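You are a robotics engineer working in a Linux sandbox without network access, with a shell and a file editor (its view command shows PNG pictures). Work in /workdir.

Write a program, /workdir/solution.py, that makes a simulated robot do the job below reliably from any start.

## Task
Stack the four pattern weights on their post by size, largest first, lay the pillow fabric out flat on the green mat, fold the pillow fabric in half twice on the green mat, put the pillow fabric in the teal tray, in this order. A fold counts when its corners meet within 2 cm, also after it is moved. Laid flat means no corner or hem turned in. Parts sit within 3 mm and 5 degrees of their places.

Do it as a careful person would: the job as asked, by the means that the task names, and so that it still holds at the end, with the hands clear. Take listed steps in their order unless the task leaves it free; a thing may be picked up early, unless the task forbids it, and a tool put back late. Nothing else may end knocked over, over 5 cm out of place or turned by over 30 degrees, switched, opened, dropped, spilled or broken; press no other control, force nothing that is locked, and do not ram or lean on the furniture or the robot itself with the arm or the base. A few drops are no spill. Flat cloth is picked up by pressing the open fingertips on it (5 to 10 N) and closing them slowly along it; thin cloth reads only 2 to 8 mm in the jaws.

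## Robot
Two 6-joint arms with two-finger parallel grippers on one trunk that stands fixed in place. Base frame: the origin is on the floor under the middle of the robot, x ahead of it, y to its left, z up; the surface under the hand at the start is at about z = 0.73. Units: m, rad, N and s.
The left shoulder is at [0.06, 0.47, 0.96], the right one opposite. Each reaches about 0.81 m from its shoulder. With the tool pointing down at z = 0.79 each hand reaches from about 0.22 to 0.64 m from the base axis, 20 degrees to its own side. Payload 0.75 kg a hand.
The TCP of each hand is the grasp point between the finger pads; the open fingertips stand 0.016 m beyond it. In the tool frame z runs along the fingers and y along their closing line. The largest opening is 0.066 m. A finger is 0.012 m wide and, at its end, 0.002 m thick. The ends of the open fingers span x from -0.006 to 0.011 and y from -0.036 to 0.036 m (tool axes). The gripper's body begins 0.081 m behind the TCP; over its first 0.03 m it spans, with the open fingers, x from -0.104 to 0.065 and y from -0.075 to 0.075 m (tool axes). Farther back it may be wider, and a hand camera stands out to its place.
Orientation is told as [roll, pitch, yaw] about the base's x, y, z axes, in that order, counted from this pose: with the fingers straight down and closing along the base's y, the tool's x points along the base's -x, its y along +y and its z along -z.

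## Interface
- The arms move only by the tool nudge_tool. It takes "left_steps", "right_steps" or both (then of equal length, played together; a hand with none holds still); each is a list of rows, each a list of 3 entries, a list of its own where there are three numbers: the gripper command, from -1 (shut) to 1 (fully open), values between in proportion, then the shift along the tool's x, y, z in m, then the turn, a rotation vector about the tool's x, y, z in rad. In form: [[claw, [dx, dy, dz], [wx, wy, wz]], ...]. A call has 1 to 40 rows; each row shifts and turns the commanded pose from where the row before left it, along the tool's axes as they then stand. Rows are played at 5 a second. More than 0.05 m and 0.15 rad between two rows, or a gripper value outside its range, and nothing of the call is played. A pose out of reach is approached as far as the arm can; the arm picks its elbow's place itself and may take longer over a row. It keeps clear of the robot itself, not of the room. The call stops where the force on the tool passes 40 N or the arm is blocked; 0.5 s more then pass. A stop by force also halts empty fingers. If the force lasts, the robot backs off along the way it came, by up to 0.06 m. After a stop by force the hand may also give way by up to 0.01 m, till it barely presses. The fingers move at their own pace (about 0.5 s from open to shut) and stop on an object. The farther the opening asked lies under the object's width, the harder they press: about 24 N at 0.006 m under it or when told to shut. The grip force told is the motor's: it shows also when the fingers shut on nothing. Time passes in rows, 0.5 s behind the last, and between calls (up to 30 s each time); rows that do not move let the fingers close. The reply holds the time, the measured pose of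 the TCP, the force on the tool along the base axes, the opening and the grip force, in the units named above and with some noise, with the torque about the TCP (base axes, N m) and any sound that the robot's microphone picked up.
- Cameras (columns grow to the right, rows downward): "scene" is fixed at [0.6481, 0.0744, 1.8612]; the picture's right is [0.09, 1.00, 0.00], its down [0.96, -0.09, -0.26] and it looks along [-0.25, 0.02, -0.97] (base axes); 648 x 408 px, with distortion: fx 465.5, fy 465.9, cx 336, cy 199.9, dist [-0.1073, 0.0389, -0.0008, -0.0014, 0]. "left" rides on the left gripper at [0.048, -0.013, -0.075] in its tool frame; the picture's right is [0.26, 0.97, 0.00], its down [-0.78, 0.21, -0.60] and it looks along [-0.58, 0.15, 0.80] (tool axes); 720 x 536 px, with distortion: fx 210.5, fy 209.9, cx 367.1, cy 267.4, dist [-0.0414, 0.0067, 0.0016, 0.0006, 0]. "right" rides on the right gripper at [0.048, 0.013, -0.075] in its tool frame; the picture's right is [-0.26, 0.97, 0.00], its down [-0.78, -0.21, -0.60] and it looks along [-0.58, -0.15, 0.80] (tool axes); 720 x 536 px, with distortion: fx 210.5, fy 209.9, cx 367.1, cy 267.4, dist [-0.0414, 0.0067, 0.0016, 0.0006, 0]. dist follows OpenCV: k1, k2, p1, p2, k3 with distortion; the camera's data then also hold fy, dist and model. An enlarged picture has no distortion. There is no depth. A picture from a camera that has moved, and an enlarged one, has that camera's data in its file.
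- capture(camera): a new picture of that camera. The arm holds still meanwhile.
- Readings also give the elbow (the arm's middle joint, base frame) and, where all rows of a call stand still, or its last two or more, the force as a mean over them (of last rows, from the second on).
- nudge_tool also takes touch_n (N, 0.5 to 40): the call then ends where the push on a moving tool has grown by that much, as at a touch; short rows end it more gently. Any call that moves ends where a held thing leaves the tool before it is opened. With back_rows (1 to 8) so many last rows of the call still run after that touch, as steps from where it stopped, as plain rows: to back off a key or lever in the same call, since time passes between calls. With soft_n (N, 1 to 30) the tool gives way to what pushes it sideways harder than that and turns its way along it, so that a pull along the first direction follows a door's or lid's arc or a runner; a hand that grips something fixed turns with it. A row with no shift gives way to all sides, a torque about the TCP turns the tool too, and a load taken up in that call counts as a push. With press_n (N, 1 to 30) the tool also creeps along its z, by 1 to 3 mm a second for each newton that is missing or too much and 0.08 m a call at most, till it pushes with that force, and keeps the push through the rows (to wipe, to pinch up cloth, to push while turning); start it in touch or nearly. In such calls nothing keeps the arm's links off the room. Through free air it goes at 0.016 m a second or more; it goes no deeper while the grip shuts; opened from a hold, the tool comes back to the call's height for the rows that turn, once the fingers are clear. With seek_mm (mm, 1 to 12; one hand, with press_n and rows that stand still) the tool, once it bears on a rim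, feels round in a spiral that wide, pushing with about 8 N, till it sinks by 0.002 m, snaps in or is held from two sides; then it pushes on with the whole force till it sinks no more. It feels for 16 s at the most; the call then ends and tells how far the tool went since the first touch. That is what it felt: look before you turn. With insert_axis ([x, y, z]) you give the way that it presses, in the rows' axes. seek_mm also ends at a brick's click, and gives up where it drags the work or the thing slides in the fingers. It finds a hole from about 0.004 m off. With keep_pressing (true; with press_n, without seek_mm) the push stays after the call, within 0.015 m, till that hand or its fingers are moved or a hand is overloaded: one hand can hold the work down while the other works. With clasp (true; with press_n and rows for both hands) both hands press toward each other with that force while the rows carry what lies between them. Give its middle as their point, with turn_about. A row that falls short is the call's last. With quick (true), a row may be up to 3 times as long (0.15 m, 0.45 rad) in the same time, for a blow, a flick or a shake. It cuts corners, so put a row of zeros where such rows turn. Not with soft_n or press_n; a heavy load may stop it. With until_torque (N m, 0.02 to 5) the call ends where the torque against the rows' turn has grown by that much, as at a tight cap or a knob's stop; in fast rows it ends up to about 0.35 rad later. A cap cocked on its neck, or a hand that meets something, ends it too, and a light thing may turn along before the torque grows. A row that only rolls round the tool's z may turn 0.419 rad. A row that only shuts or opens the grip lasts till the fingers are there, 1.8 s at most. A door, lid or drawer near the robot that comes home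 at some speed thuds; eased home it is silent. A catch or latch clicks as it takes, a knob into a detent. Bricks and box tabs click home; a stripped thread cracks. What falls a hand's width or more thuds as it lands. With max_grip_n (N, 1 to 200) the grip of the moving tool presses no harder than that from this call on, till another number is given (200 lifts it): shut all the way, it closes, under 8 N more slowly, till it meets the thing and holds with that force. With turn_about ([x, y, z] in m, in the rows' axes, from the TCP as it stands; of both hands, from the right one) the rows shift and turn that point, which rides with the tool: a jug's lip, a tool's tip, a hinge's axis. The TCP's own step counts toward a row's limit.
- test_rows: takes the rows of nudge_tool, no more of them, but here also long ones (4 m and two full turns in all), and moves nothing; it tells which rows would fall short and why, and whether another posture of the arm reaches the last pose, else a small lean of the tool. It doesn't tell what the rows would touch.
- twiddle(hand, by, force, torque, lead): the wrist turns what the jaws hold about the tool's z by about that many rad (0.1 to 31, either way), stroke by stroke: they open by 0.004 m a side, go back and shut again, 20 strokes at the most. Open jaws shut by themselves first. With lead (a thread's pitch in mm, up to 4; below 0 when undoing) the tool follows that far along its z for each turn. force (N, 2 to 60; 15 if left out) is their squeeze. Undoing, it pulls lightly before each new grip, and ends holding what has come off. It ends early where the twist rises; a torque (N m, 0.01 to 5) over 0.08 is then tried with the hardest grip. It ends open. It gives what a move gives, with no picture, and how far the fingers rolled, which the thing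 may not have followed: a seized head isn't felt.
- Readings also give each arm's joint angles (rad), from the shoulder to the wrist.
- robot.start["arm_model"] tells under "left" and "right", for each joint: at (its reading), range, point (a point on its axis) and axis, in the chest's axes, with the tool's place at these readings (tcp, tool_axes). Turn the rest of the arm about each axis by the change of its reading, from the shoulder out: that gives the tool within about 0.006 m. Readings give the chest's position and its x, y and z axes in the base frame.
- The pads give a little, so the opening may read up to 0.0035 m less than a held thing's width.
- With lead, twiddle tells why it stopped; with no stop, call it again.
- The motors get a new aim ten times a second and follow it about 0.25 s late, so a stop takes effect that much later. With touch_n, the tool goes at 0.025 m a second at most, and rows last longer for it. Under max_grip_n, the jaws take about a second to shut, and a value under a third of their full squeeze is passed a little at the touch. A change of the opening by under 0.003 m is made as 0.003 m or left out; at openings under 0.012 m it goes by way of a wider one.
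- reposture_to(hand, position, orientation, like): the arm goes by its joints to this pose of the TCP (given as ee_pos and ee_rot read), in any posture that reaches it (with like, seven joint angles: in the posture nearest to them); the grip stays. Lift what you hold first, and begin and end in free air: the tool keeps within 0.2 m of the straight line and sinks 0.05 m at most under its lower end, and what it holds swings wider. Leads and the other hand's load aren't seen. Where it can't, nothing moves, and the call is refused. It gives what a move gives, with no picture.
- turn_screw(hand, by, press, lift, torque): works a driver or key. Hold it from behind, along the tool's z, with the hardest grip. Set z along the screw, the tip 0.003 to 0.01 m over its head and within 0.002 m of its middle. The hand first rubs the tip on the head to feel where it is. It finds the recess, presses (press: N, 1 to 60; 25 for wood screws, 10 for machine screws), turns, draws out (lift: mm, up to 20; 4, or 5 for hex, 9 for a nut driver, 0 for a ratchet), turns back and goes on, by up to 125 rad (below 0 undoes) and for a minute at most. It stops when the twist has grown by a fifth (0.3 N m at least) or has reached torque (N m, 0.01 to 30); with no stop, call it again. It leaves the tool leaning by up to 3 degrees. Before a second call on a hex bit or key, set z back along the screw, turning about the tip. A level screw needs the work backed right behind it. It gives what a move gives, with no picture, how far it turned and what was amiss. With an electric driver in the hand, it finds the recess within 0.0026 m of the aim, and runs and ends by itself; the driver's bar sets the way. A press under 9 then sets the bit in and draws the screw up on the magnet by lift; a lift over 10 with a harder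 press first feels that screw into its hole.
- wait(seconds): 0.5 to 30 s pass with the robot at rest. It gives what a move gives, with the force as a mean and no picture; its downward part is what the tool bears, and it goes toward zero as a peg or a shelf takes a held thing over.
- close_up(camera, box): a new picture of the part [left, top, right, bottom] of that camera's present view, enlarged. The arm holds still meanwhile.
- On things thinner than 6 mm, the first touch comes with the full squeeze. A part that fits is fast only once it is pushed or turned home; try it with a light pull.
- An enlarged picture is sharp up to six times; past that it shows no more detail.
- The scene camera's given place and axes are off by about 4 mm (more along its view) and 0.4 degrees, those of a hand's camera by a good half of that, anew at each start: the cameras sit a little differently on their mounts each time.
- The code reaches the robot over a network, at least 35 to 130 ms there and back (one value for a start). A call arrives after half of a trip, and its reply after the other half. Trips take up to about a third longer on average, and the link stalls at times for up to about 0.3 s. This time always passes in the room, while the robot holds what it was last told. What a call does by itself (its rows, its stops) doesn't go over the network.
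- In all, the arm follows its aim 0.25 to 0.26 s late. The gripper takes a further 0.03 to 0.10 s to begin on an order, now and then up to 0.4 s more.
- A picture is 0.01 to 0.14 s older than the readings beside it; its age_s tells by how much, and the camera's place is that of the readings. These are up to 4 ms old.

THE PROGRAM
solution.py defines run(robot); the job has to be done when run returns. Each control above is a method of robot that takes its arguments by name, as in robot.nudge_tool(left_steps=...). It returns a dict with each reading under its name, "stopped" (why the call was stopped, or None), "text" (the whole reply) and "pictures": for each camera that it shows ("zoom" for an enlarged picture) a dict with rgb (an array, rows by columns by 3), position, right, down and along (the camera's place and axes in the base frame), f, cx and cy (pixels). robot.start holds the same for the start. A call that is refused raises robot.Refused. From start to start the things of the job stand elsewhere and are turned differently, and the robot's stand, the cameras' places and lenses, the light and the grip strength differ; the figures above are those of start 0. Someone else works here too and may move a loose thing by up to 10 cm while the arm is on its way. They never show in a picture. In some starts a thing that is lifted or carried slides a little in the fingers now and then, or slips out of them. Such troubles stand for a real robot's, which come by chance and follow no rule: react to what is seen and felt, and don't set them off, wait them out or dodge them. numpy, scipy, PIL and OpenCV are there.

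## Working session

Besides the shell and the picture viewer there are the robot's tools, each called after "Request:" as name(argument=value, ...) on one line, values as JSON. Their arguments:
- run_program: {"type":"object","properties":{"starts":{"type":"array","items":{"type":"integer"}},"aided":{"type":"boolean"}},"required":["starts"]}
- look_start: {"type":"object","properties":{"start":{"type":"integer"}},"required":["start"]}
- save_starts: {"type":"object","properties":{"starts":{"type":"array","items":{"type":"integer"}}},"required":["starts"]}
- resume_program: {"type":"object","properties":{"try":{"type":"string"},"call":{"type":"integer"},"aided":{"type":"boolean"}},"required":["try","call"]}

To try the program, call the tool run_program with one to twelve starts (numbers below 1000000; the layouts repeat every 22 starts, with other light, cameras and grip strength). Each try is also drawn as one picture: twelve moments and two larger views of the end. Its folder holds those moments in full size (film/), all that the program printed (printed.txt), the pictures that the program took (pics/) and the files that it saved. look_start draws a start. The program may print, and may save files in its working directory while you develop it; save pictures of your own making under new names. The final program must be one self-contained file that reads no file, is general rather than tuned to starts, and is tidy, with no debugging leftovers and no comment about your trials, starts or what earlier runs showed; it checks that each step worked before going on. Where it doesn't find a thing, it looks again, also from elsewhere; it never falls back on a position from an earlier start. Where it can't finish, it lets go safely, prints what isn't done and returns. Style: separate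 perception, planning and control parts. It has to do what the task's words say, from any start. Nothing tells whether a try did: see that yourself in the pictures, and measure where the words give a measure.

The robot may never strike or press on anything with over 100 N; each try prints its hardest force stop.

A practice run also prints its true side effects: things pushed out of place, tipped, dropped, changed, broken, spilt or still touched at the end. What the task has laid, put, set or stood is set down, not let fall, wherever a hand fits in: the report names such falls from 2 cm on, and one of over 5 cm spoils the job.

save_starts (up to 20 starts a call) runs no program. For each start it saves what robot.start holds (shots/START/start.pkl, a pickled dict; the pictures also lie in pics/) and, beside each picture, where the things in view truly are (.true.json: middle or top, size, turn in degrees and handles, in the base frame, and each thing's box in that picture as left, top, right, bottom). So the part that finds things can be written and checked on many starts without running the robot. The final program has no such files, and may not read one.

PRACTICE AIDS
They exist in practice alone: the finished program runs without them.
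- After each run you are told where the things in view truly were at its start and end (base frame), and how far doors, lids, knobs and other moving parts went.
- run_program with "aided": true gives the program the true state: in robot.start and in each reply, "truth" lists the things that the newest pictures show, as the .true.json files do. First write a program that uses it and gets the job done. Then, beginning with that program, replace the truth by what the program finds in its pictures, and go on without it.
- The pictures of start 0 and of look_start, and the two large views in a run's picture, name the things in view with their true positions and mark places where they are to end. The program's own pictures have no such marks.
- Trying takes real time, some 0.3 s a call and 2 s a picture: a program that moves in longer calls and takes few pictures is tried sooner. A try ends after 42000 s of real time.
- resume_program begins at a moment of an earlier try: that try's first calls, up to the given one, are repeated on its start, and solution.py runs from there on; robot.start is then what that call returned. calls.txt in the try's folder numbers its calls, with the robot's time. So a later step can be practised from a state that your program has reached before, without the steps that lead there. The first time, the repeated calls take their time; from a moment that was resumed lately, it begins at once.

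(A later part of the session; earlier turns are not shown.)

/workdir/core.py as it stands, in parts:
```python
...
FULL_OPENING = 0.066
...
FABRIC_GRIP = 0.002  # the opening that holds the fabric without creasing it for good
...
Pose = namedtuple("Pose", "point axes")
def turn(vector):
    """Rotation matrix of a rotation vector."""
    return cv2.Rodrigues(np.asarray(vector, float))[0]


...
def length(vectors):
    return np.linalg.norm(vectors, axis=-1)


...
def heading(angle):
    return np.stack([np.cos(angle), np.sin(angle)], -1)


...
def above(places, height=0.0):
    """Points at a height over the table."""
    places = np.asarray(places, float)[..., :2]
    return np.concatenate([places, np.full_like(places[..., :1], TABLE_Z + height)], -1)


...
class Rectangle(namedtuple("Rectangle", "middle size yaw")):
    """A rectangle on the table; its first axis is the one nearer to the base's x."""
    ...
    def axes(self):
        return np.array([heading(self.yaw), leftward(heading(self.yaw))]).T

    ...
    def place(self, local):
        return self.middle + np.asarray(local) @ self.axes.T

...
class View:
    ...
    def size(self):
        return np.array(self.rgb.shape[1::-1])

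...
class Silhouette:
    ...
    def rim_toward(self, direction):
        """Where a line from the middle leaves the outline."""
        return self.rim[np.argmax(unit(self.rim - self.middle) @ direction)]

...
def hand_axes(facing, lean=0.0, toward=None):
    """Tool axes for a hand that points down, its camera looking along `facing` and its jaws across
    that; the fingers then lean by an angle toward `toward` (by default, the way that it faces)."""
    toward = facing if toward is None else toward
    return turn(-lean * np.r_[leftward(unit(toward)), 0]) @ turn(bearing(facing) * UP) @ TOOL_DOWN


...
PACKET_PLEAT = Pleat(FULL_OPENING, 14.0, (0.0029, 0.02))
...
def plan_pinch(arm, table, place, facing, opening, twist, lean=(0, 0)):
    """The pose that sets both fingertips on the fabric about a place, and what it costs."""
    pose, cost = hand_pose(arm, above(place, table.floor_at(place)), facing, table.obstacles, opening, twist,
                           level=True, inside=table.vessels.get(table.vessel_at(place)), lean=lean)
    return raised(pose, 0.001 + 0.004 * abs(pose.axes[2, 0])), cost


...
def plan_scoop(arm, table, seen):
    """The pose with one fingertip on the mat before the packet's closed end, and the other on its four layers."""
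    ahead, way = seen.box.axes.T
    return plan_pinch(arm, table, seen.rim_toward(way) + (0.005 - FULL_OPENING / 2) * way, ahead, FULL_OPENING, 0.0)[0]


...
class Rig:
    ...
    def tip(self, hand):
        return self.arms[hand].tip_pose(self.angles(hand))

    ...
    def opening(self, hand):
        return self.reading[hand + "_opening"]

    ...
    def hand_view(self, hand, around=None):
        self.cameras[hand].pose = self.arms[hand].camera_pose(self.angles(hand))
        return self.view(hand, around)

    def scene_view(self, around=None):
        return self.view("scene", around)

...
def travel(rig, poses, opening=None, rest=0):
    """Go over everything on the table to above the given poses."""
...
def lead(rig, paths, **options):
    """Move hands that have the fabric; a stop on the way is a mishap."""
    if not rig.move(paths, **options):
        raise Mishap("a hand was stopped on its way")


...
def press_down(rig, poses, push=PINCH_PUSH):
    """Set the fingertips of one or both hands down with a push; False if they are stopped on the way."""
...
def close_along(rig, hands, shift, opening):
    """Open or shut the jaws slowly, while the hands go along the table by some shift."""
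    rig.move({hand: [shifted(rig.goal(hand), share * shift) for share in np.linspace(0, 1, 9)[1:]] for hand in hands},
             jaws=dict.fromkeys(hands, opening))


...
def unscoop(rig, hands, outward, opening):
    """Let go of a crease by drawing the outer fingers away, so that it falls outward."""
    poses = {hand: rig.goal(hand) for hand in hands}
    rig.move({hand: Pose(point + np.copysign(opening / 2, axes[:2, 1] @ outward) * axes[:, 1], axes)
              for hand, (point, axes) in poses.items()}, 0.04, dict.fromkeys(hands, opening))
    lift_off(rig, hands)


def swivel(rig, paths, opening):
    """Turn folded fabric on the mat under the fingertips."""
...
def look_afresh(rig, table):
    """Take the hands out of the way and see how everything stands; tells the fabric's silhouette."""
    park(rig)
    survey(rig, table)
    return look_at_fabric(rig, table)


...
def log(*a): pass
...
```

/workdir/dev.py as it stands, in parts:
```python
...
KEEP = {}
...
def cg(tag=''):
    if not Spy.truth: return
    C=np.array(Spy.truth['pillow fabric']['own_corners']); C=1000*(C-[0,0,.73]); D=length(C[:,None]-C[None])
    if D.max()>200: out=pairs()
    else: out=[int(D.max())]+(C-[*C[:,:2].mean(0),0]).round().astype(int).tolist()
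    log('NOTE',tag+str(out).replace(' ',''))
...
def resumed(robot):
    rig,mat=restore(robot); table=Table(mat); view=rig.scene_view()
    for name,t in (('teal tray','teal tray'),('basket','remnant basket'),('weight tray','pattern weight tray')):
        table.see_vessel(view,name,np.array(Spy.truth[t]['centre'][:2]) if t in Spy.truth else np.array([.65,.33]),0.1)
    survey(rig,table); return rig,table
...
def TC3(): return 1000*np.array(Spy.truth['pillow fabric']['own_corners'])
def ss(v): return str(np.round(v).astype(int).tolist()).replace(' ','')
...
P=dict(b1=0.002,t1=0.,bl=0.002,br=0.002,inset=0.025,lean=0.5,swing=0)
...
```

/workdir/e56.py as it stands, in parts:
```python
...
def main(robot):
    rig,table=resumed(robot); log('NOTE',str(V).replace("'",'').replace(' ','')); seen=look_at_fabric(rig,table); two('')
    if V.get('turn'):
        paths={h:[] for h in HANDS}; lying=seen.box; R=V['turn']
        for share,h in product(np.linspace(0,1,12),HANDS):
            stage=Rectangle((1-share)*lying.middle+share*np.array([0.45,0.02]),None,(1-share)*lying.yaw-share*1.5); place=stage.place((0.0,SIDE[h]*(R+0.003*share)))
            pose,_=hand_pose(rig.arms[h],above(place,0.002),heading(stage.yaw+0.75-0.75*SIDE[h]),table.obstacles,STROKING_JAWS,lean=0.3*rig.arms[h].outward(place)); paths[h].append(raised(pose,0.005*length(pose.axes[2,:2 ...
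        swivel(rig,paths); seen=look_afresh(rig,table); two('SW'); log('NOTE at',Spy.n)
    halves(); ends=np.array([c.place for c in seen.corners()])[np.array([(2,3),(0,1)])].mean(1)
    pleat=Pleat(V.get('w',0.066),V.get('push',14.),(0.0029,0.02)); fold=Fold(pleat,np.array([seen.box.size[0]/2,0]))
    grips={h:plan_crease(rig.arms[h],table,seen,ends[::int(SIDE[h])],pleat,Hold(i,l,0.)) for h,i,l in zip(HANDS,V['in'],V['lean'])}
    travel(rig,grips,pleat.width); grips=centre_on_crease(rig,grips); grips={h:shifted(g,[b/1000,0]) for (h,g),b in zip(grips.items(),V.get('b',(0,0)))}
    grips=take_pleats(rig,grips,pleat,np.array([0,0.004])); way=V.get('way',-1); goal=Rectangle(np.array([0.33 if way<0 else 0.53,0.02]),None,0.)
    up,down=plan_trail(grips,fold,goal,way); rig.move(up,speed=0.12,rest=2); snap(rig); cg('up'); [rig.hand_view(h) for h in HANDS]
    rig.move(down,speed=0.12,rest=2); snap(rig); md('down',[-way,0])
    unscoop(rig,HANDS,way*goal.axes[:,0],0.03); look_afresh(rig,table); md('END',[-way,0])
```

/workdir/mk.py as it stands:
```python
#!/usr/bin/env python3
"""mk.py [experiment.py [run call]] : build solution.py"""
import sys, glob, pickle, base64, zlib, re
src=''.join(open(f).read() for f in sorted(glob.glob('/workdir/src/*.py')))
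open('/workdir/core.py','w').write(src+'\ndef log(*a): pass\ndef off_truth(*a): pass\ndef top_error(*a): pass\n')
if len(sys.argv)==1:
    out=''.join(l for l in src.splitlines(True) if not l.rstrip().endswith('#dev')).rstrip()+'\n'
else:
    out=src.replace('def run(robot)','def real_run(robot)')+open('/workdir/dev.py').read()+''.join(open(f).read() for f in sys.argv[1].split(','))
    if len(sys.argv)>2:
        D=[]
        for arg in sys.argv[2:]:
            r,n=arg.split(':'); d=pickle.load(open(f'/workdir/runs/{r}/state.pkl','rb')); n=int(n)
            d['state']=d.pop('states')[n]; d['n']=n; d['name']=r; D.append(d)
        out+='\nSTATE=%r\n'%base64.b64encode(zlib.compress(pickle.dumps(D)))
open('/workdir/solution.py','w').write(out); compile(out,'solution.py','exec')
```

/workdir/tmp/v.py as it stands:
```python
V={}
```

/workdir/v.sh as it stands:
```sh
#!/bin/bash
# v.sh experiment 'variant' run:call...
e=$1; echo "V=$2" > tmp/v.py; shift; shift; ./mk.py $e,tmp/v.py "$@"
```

View /workdir/tmp/a.png

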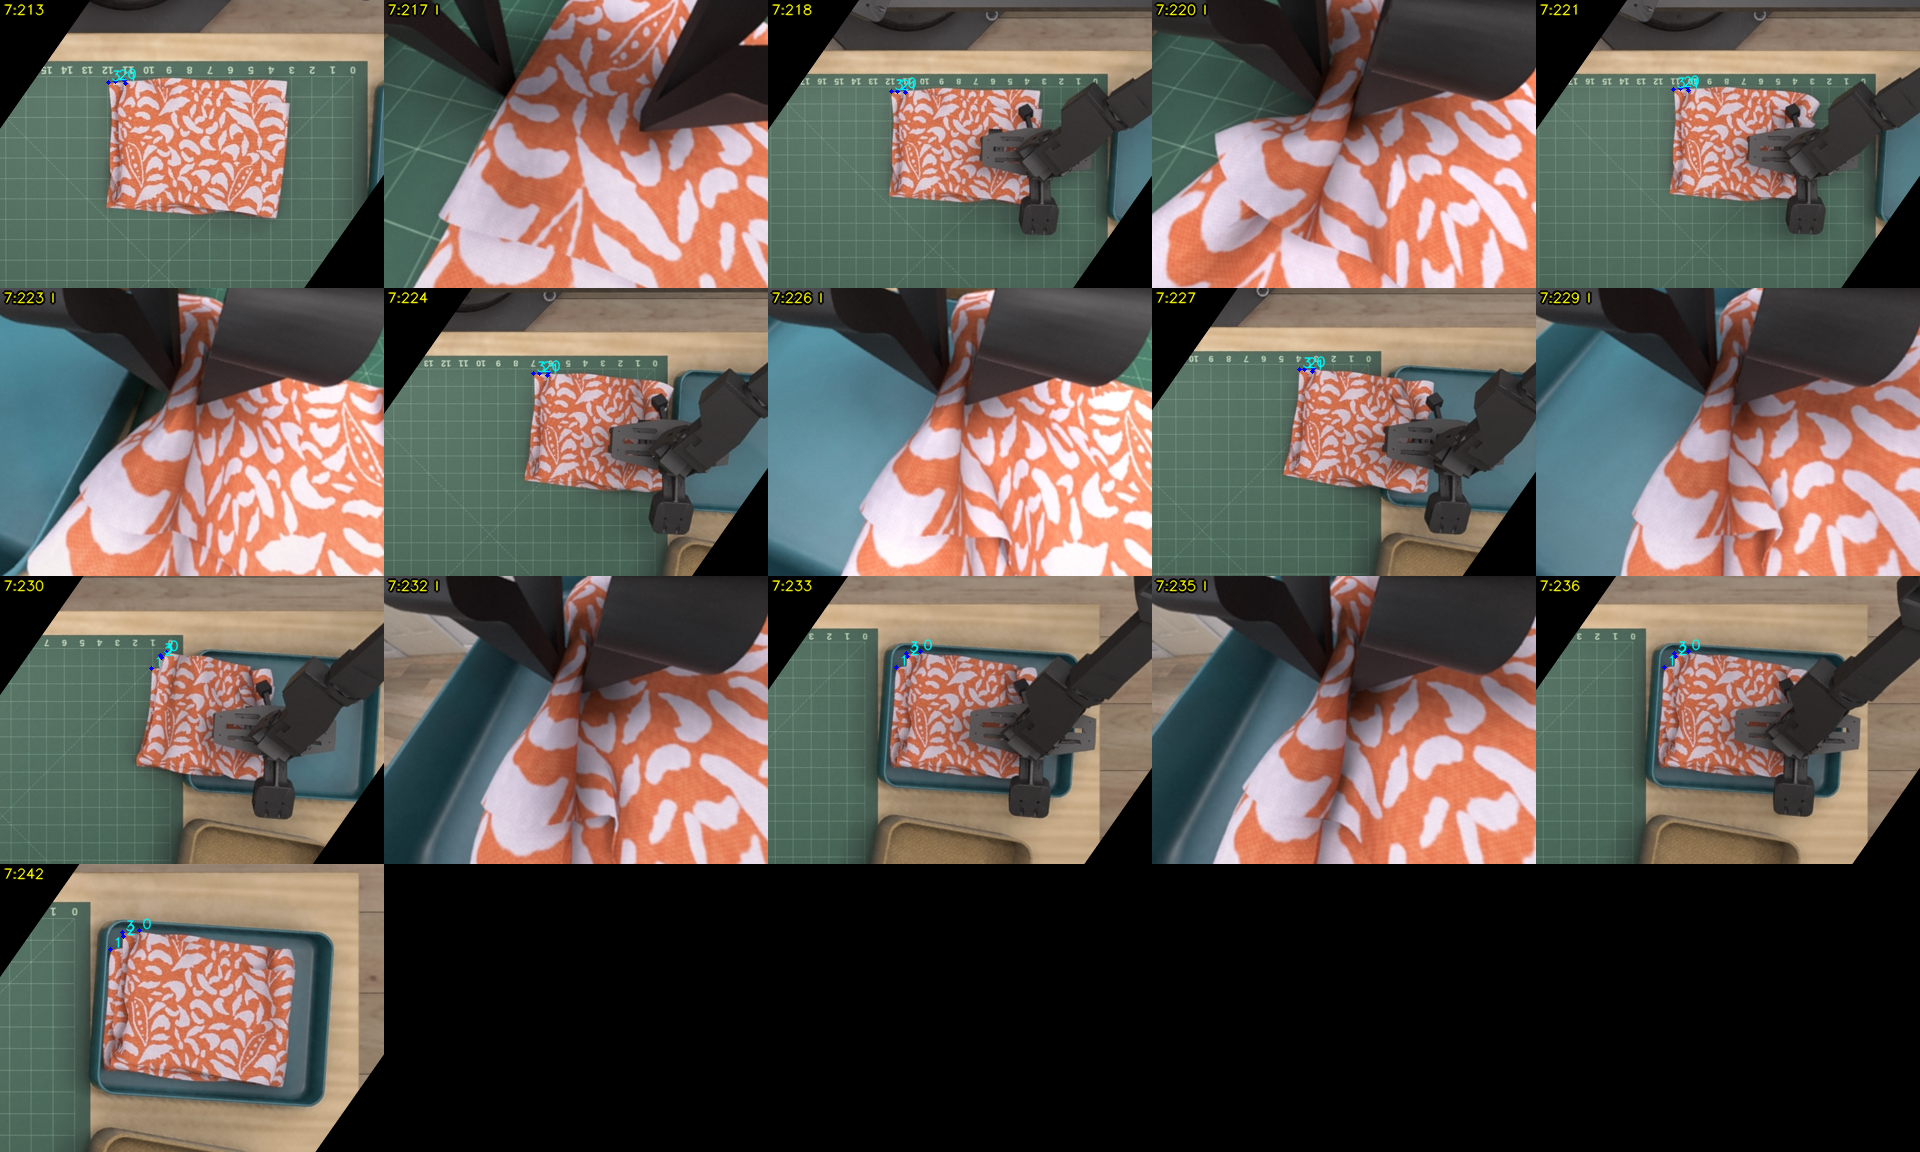

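```bash
cd /workdir && cat > e68.py <<'E'
def tr(rig,tag):
    rig.scene_view(above(Rectangle(rig.tip('left').point[:2]-[0,0.08],np.array([.3,.4]),0).corners)); C=TC3(); t=1000*(rig.tip('left').point-KEEP['off'])
    log('NOTE',tag,int(length(C[:,None]-C[None]).max()),ss(t-[0,0,730]),*[ss(c-[t[0],t[1],730]) for c in C])
def main(robot):
    rig,table=resumed(robot); P.update(V.get('P',{})); seen=look_afresh(rig,table); cg('pre')
    grips = {"left": plan_scoop(rig.arms["left"], table, seen)}
    travel(rig, grips, PACKET_PLEAT.width)
    press_down(rig,grips,14.)
    close_along(rig,grips,np.zeros(2),FABRIC_GRIP); tr(rig,'shut')
    tray = table.vessels["teal tray"].outline; ahead = tray.axes[:, 0]
    for past,height,lean in V['st']:
        pose=Pose(above(tray.place((V.get('dx',0.0), past - tray.size[1] / 2)), height), turn(lean * np.r_[ahead, 0]) @ hand_axes(ahead))
        lead(rig, {"left": pose}, speed=V.get('speed',0.08), rest=1); tr(rig,'st')
    unscoop(rig, ["left"], tray.axes[:, 1], 0.04)
    look_afresh(rig,table); cg('end')
E
./v.sh e68.py "dict(dx=0.006,st=[(-0.07,0.08,0),(-0.02,0.135,0),(0.04,0.135,0),(0.08,0.13,0),(0.12,0.11,0.1),(0.15,0.085,0.2),(0.18,0.05,0.3),(0.2,0.025,0.35),(0.2,0.013,0.35)])" 120_start7:207
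```

```text
(no output)
```

Request:
resume_program(try="120_start7", call=207, aided=true)

```text
start 7: the program ran to its end; ended at 334 s after 35 calls; force stops 0; side effects: none; picture: runs/122_start7/film.png
truly, at the start (base frame, m): weight post middle [0.573, -0.366, 0.772], turned 131.0 degrees; large pattern weight middle [0.403, -0.447, 0.744], turned -94.0 degrees; medium pattern weight middle [0.324, -0.37, 0.744], turned 111.0 degrees; small pattern weight middle [0.325, -0.443, 0.744], turned 1.0 degrees; tiny pattern weight middle [0.408, -0.371, 0.744], turned -94.0 degrees; pillow fabric middle [0.65, 0.318, 0.753], its own corners [[0.746, 0.395, 0.745], [0.574, 0.422, 0.739], [0.54, 0.251, 0.739], [0.741, 0.222, 0.747]], 27% lying open; green mat top [0.475, -0.025, 0.73], turned 90.0 degrees; fabric tray top [0.394, 0.366, 0.734], turned -94.0 degrees; pattern weight tray middle [0.358, -0.414, 0.736], turned -94.0 degrees; teal tray middle [0.394, 0.366, 0.75], turned -94.0 degrees; remnant basket middle [0.65, 0.315, 0.76], turned -100.0 degrees
truly, at the end (base frame, m): weight post middle [0.573, -0.366, 0.772], turned 131.0 degrees; large pattern weight middle [0.403, -0.447, 0.744], turned -94.0 degrees; medium pattern weight middle [0.324, -0.37, 0.744], turned 111.0 degrees; small pattern weight middle [0.325, -0.443, 0.744], turned 1.0 degrees; tiny pattern weight middle [0.408, -0.371, 0.744], turned -94.0 degrees; pillow fabric middle [0.395, 0.367, 0.74], its own corners [[0.302, 0.289, 0.749], [0.322, 0.265, 0.738], [0.306, 0.281, 0.735], [0.305, 0.274, 0.735]], 25% lying open; green mat top [0.475, -0.025, 0.73], turned 90.0 degrees; fabric tray top [0.394, 0.366, 0.734], turned -94.0 degrees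; pattern weight tray middle [0.358, -0.414, 0.736], turned -94.0 degrees; teal tray middle [0.394, 0.366, 0.75], turned -94.0 degrees
```

```bash
cd /workdir && grep NOTE runs/122_start7*/log.txt; R=0.2 python3 tmp/hv.py 122 6 7:214-260
```

```text
[213 302s 12r] NOTE pre[23,[-2,6,15],[2,9,1],[0,-3,1],[1,-12,1]]
[218 312s 39r] NOTE shut 24 [373,99,2] [-85,-147,16] [-81,-144,1] [-84,-156,1] [-82,-166,1]
[220 315s 60r] NOTE st 23 [386,167,72] [-103,-104,15] [-97,-104,1] [-102,-115,2] [-101,-123,1]
[222 316s 73r] NOTE st 20 [389,217,130] [-94,-47,13] [-86,-45,0] [-92,-56,2] [-92,-64,1]
[224 318s 85r] NOTE st 14 [393,273,130] [-92,-76,7] [-81,-78,1] [-88,-81,1] [-88,-89,2]
[226 320s 95r] NOTE st 25 [396,316,126] [-94,-106,19] [-76,-104,1] [-87,-102,1] [-88,-109,1]
[228 322s 105r] NOTE st 33 [399,355,107] [-97,-59,19] [-79,-85,9] [-94,-68,5] [-96,-74,5]
[230 323s 113r] NOTE st 33 [400,385,84] [-98,-89,19] [-80,-115,8] [-95,-98,5] [-97,-104,5]
[232 325s 121r] NOTE st 33 [402,413,50] [-100,-119,19] [-81,-144,8] [-97,-128,5] [-98,-134,5]
[234 326s 130r] NOTE st 33 [402,433,23] [-100,-136,19] [-80,-161,8] [-96,-145,5] [-97,-151,5]
[236 327s 141r] NOTE st 33 [403,435,11] [-101,-142,19] [-80,-166,8] [-97,-150,5] [-98,-157,5]
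[242 332s 159r] NOTE end[33,[-7,12,19],[13,-12,8],[-3,4,5],[-4,-3,5]]
```

View /workdir/tmp/a.png

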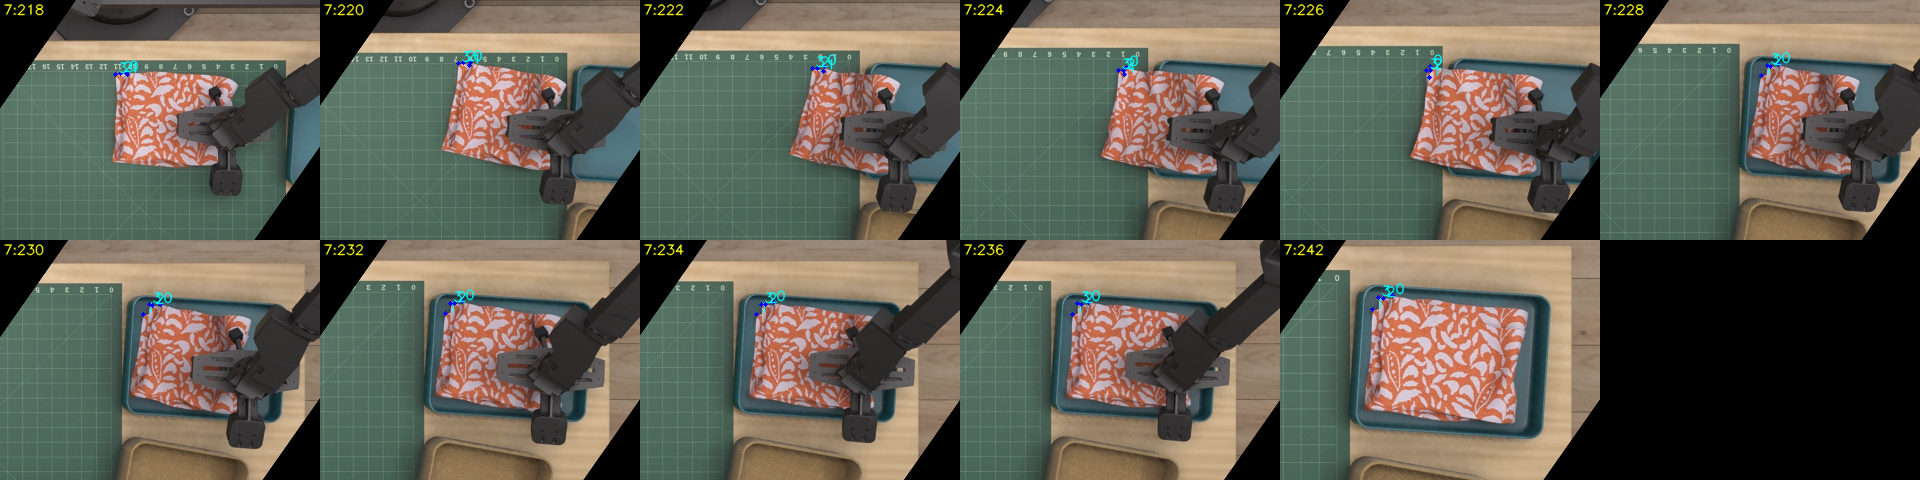

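```bash
cd /workdir && ./v.sh e68.py "dict(dx=0.006,st=[(-0.08,0.08,0),(-0.05,0.195,0),(0.025,0.195,0),(0.07,0.17,0),(0.11,0.13,0.1),(0.15,0.085,0.2),(0.2,0.025,0.35),(0.2,0.013,0.35)])" 120_start7:207
```

```text
(no output)
```

Request:
resume_program(try="120_start7", call=207, aided=true)

```text
start 7: the program ran to its end; ended at 334 s after 33 calls; force stops 0; side effects: none; picture: runs/123_start7/film.png
truly, at the start (base frame, m): weight post middle [0.573, -0.366, 0.772], turned 131.0 degrees; large pattern weight middle [0.403, -0.447, 0.744], turned -94.0 degrees; medium pattern weight middle [0.324, -0.37, 0.744], turned 111.0 degrees; small pattern weight middle [0.325, -0.443, 0.744], turned 1.0 degrees; tiny pattern weight middle [0.408, -0.371, 0.744], turned -94.0 degrees; pillow fabric middle [0.65, 0.318, 0.753], its own corners [[0.746, 0.395, 0.745], [0.574, 0.422, 0.739], [0.54, 0.251, 0.739], [0.741, 0.222, 0.747]], 27% lying open; green mat top [0.475, -0.025, 0.73], turned 90.0 degrees; fabric tray top [0.394, 0.366, 0.734], turned -94.0 degrees; pattern weight tray middle [0.358, -0.414, 0.736], turned -94.0 degrees; teal tray middle [0.394, 0.366, 0.75], turned -94.0 degrees; remnant basket middle [0.65, 0.315, 0.76], turned -100.0 degrees
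truly, at the end (base frame, m): weight post middle [0.573, -0.366, 0.772], turned 131.0 degrees; large pattern weight middle [0.403, -0.447, 0.744], turned -94.0 degrees; medium pattern weight middle [0.324, -0.37, 0.744], turned 111.0 degrees; small pattern weight middle [0.325, -0.443, 0.744], turned 1.0 degrees; tiny pattern weight middle [0.408, -0.371, 0.744], turned -94.0 degrees; pillow fabric middle [0.395, 0.368, 0.74], its own corners [[0.293, 0.301, 0.749], [0.339, 0.265, 0.736], [0.306, 0.278, 0.735], [0.301, 0.274, 0.735]], 27% lying open; green mat top [0.475, -0.025, 0.73], turned 90.0 degrees; fabric tray top [0.394, 0.366, 0.734], turned -94.0 degrees; pattern weight tray middle [0.358, -0.414, 0.736], turned -94.0 degrees; teal tray middle [0.394, 0.366, 0.75], turned -94.0 degrees
```

```bash
cd /workdir && grep NOTE runs/123_start7*/log.txt; R=0.2 python3 tmp/hv.py 123 5 7:214-260
```

```text
[213 302s 12r] NOTE pre[23,[-2,6,15],[2,9,1],[0,-3,1],[1,-12,1]]
[218 311s 33r] NOTE shut 26 [374,100,2] [-87,-145,16] [-82,-145,1] [-85,-157,1] [-83,-166,1]
[220 313s 46r] NOTE st 29 [385,156,72] [-110,-91,14] [-101,-100,1] [-106,-111,1] [-107,-117,1]
[222 316s 58r] NOTE st 77 [388,184,191] [-94,-21,45] [-34,9,7] [-73,17,17] [-80,12,16]
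[224 318s 68r] NOTE st 65 [392,258,191] [-98,-24,49] [-44,-30,12] [-79,-23,22] [-84,-25,20]
[226 320s 77r] NOTE st 66 [395,305,166] [-105,-64,50] [-52,-89,18] [-86,-80,27] [-91,-85,29]
[228 321s 87r] NOTE st 56 [398,345,129] [-105,-33,11] [-61,-68,6] [-93,-52,5] [-98,-55,5]
[230 323s 96r] NOTE st 57 [400,385,85] [-107,-74,12] [-62,-109,6] [-95,-94,5] [-100,-97,5]
[232 325s 108r] NOTE st 58 [403,432,24] [-110,-123,16] [-64,-158,6] [-97,-144,5] [-102,-148,5]
[234 326s 116r] NOTE st 60 [401,433,11] [-108,-126,19] [-62,-163,6] [-95,-150,5] [-100,-154,5]
[240 332s 134r] NOTE end[59,[-17,22,19],[29,-14,6],[-4,-2,5],[-9,-6,5]]
```

View /workdir/tmp/a.png

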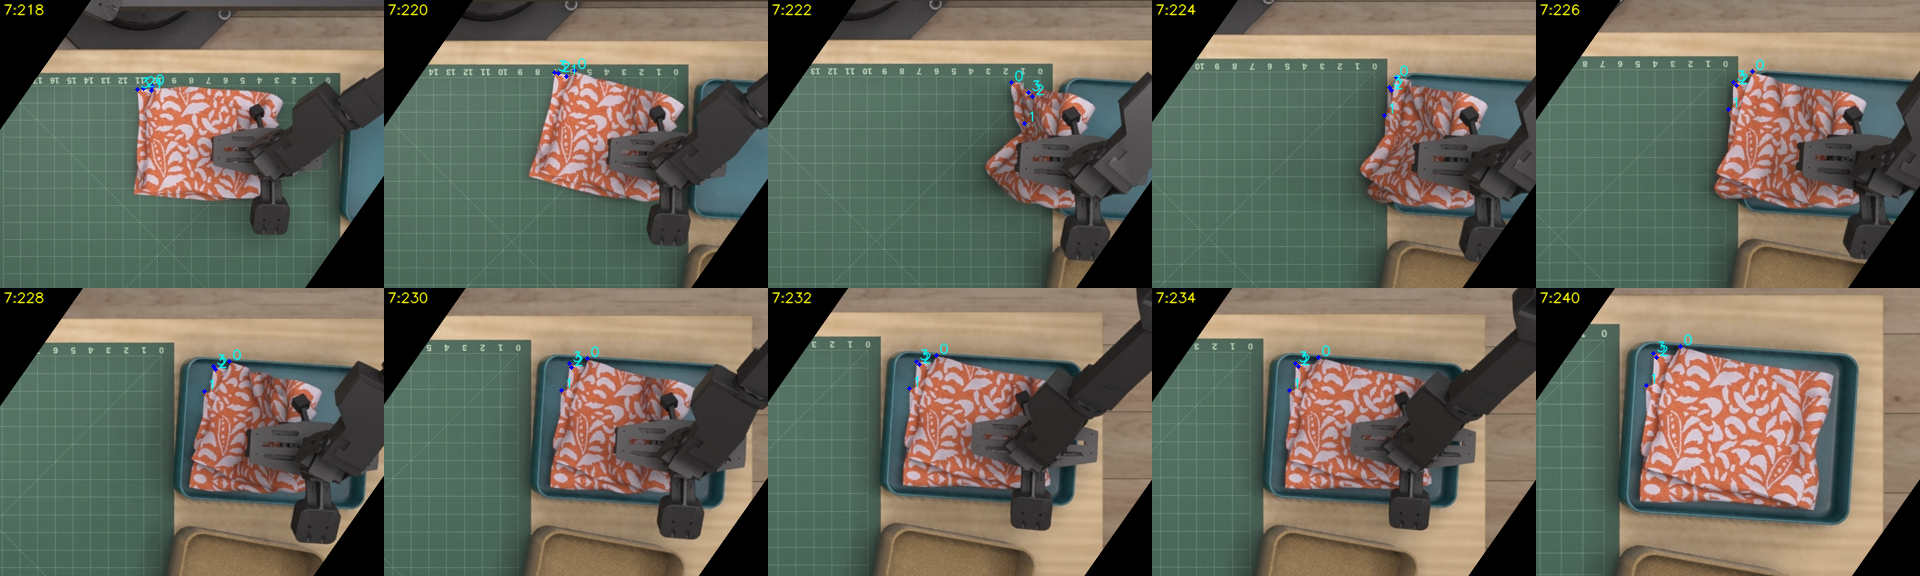

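```bash
cd /workdir && cat > e69.py <<'E'
def tr(rig,tag):
    rig.scene_view(above(Rectangle(rig.tip('left').point[:2]-[0,0.06],np.array([.3,.36]),0).corners)); C=TC3(); t=1000*(rig.tip('left').point-KEEP['off'])
    log('NOTE',tag,int(length(C[:,None]-C[None]).max()),ss(t-[0,0,730]),*[ss(c-[t[0],t[1],730]) for c in C])
def main(robot):
    rig,table=resumed(robot); P.update(V.get('P',{})); seen=look_afresh(rig,table); cg('pre'); arm=rig.arms['left']
    tray = table.vessels["teal tray"].outline; ahead = tray.axes[:, 0]
    a0=seen.box.yaw; path=[plan_pinch(arm,table,seen.box.middle+[0.03*np.sin(np.pi*s)+0.012*s,0],heading(a0-1.3+s*(np.pi+tray.yaw-a0)*1.02),FULL_OPENING,0.)[0] for s in np.linspace(0,1,20)]
    swivel(rig,{'left':path},FULL_OPENING); seen=look_afresh(rig,table); cg('turned')
    ahead,way=seen.box.axes.T; w=V['w']
    grips = {"left": plan_pinch(arm, table, seen.rim_toward(way) + (V['out'] - w / 2) * way+V.get('aside',0)*ahead, ahead, w, 0.0)[0]}
    travel(rig, grips, w)
    press_down(rig,grips,V.get('push',14.))
    close_along(rig,grips,V.get('follow',0)*way,FABRIC_GRIP); log('NOTE o',rig.opening('left')); rig.hand_view('left'); tr(rig,'shut'); ahead = tray.axes[:, 0]
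    for past,height,lean in V['st']:
        pose=Pose(above(tray.place((V.get('dx',0.0), past - tray.size[1] / 2)), height), turn(lean * np.r_[ahead, 0]) @ hand_axes(ahead))
        lead(rig, {"left": pose}, speed=V.get('speed',0.08), rest=1); tr(rig,'st')
    unscoop(rig, ["left"], tray.axes[:, 1], 0.04)
    look_afresh(rig,table); cg('end')
E
./v.sh e69.py "dict(w=0.066,out=0.005,st=[(-0.06,0.08,0),(0.03,0.08,0),(0.15,0.07,0.2),(0.19,0.025,0.35),(0.195,0.013,0.35)])" 120_start7:207
```

```text
(no output)
```

Request:
resume_program(try="120_start7", call=207, aided=true)

```text
start 7: the program ran to its end; ended at 352 s after 38 calls; force stops 0; side effects: none; picture: runs/124_start7/film.png
truly, at the start (base frame, m): weight post middle [0.573, -0.366, 0.772], turned 131.0 degrees; large pattern weight middle [0.403, -0.447, 0.744], turned -94.0 degrees; medium pattern weight middle [0.324, -0.37, 0.744], turned 111.0 degrees; small pattern weight middle [0.325, -0.443, 0.744], turned 1.0 degrees; tiny pattern weight middle [0.408, -0.371, 0.744], turned -94.0 degrees; pillow fabric middle [0.65, 0.318, 0.753], its own corners [[0.746, 0.395, 0.745], [0.574, 0.422, 0.739], [0.54, 0.251, 0.739], [0.741, 0.222, 0.747]], 27% lying open; green mat top [0.475, -0.025, 0.73], turned 90.0 degrees; fabric tray top [0.394, 0.366, 0.734], turned -94.0 degrees; pattern weight tray middle [0.358, -0.414, 0.736], turned -94.0 degrees; teal tray middle [0.394, 0.366, 0.75], turned -94.0 degrees; remnant basket middle [0.65, 0.315, 0.76], turned -100.0 degrees
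truly, at the end (base frame, m): weight post middle [0.573, -0.366, 0.772], turned 131.0 degrees; large pattern weight middle [0.403, -0.447, 0.744], turned -94.0 degrees; medium pattern weight middle [0.324, -0.37, 0.744], turned 111.0 degrees; small pattern weight middle [0.325, -0.443, 0.744], turned 1.0 degrees; tiny pattern weight middle [0.408, -0.371, 0.744], turned -94.0 degrees; pillow fabric middle [0.397, 0.278, 0.742], its own corners [[0.474, 0.468, 0.742], [0.473, 0.159, 0.731], [0.474, 0.183, 0.731], [0.472, 0.475, 0.736]], 43% lying open; green mat top [0.475, -0.025, 0.73], turned 90.0 degrees; fabric tray top [0.394, 0.366, 0.734], turned -94.0 degrees; pattern weight tray middle [0.358, -0.414, 0.736], turned -94.0 degrees; teal tray middle [0.394, 0.366, 0.75], turned -94.0 degrees
```

```bash
cd /workdir && grep -A8 Trace runs/124_start7*/log.txt; grep NOTE runs/124_start7*/log.txt; R=0.2 python3 tmp/hv.py 124 5 7:214-270
```

```text
[213 302s 11r] NOTE pre[23,[-2,6,15],[2,9,1],[0,-3,1],[1,-12,1]]
[223 325s 97r] NOTE turned[21,[1,-6,14],[-3,-8,1],[1,2,1],[1,12,1]]
[227 334s 124r] NOTE o 0.0051
[229 334s 128r] NOTE shut 43 [408,100,2] [72,17,37] [78,20,1] [82,31,1] [51,33,2]
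[231 337s 144r] NOTE st 122 [380,178,77] [76,6,115] [96,-35,1] [100,-23,1] [38,36,67]
[233 340s 157r] NOTE st 174 [385,266,77] [75,13,115] [90,-118,1] [93,-105,1] [38,34,64]
[235 342s 172r] NOTE st 273 [395,386,68] [74,5,108] [80,-233,2] [81,-213,1] [38,31,58]
[237 344s 183r] NOTE st 299 [398,426,22] [72,4,65] [75,-267,1] [76,-243,1] [36,30,13]
[239 345s 191r] NOTE st 308 [397,431,10] [70,7,55] [76,-272,1] [77,-248,1] [39,34,5]
[245 351s 206r] NOTE end[1,309,11][-2,292,5]
```

View /workdir/tmp/a.png

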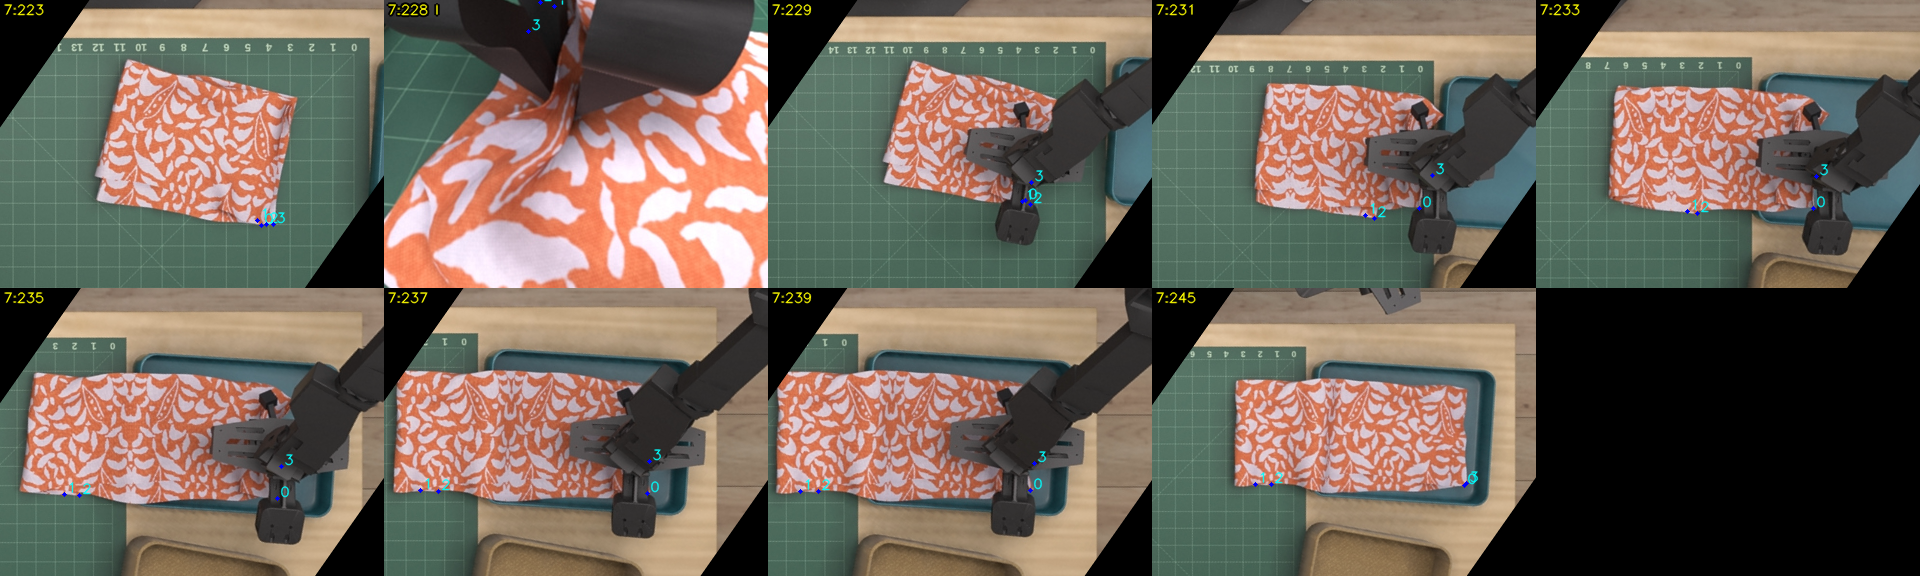

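```bash
cd /workdir && python3 - <<'E'
s=open('e69.py').read()
s=s.replace("    a0=seen.box.yaw; path","    if V.get('turn'):\n      a0=seen.box.yaw; path").replace("    swivel(rig,{'left':path}","      swivel(rig,{'left':path}")
s=s.replace("rig.hand_view('left'); tr(rig,'shut')","rig.hand_view('left',rig.tip('left').point+np.array([[-.05,-.04,0],[-.05,.04,0],[0,0,.04],[0,.03,0]])); tr(rig,'shut')")
open('e69.py','w').write(s)
E
./v.sh e69.py "dict(w=0.036,out=0.005,follow=0.017,dx=0.006,st=[(-0.05,0.09,0),(0.04,0.1,0),(0.15,0.09,0.2),(0.21,0.025,0.35),(0.215,0.013,0.35)])" 120_start7:207
```

```text
(no output)
```

Request:
resume_program(try="120_start7", call=207, aided=true)

```text
start 7: the program ran to its end; ended at 329 s after 28 calls; force stops 0; side effects: none; picture: runs/125_start7/film.png
truly, at the start (base frame, m): weight post middle [0.573, -0.366, 0.772], turned 131.0 degrees; large pattern weight middle [0.403, -0.447, 0.744], turned -94.0 degrees; medium pattern weight middle [0.324, -0.37, 0.744], turned 111.0 degrees; small pattern weight middle [0.325, -0.443, 0.744], turned 1.0 degrees; tiny pattern weight middle [0.408, -0.371, 0.744], turned -94.0 degrees; pillow fabric middle [0.65, 0.318, 0.753], its own corners [[0.746, 0.395, 0.745], [0.574, 0.422, 0.739], [0.54, 0.251, 0.739], [0.741, 0.222, 0.747]], 27% lying open; green mat top [0.475, -0.025, 0.73], turned 90.0 degrees; fabric tray top [0.394, 0.366, 0.734], turned -94.0 degrees; pattern weight tray middle [0.358, -0.414, 0.736], turned -94.0 degrees; teal tray middle [0.394, 0.366, 0.75], turned -94.0 degrees; remnant basket middle [0.65, 0.315, 0.76], turned -100.0 degrees
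truly, at the end (base frame, m): weight post middle [0.573, -0.366, 0.772], turned 131.0 degrees; large pattern weight middle [0.403, -0.447, 0.744], turned -94.0 degrees; medium pattern weight middle [0.324, -0.37, 0.744], turned 111.0 degrees; small pattern weight middle [0.325, -0.443, 0.744], turned 1.0 degrees; tiny pattern weight middle [0.408, -0.371, 0.744], turned -94.0 degrees; pillow fabric middle [0.399, 0.352, 0.738], its own corners [[0.312, 0.261, 0.748], [0.32, 0.264, 0.735], [0.317, 0.255, 0.736], [0.315, 0.249, 0.737]], 27% lying open; green mat top [0.475, -0.025, 0.73], turned 90.0 degrees; fabric tray top [0.394, 0.366, 0.734], turned -94.0 degrees; pattern weight tray middle [0.358, -0.414, 0.736], turned -94.0 degrees; teal tray middle [0.394, 0.366, 0.75], turned -94.0 degrees
```

```bash
cd /workdir && grep -A8 Trace runs/125_start7*/log.txt; grep NOTE runs/125_start7*/log.txt; R=0.2 python3 tmp/hv.py 125 4 7:214-270
```

```text
[213 302s 12r] NOTE pre[23,[-2,6,15],[2,9,1],[0,-3,1],[1,-12,1]]
[217 312s 38r] NOTE o 0.0046
[219 312s 41r] NOTE shut 23 [371,131,2] [-79,-185,16] [-75,-182,1] [-77,-194,1] [-76,-203,1]
[221 314s 55r] NOTE st 23 [386,187,83] [-93,-137,16] [-89,-134,1] [-92,-146,1] [-92,-155,1]
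[223 316s 64r] NOTE st 22 [393,276,97] [-88,-142,15] [-84,-139,1] [-87,-151,1] [-86,-160,1]
[225 319s 75r] NOTE st 16 [398,386,88] [-88,-131,18] [-81,-127,5] [-84,-137,6] [-86,-142,10]
[227 321s 87r] NOTE st 15 [402,444,25] [-90,-181,18] [-82,-177,5] [-85,-186,6] [-87,-192,7]
[229 322s 93r] NOTE st 15 [403,449,11] [-91,-186,18] [-83,-182,5] [-86,-191,6] [-88,-197,7]
[235 327s 112r] NOTE end[16,[-4,4,18],[4,7,5],[1,-2,6],[-1,-8,7]]
```

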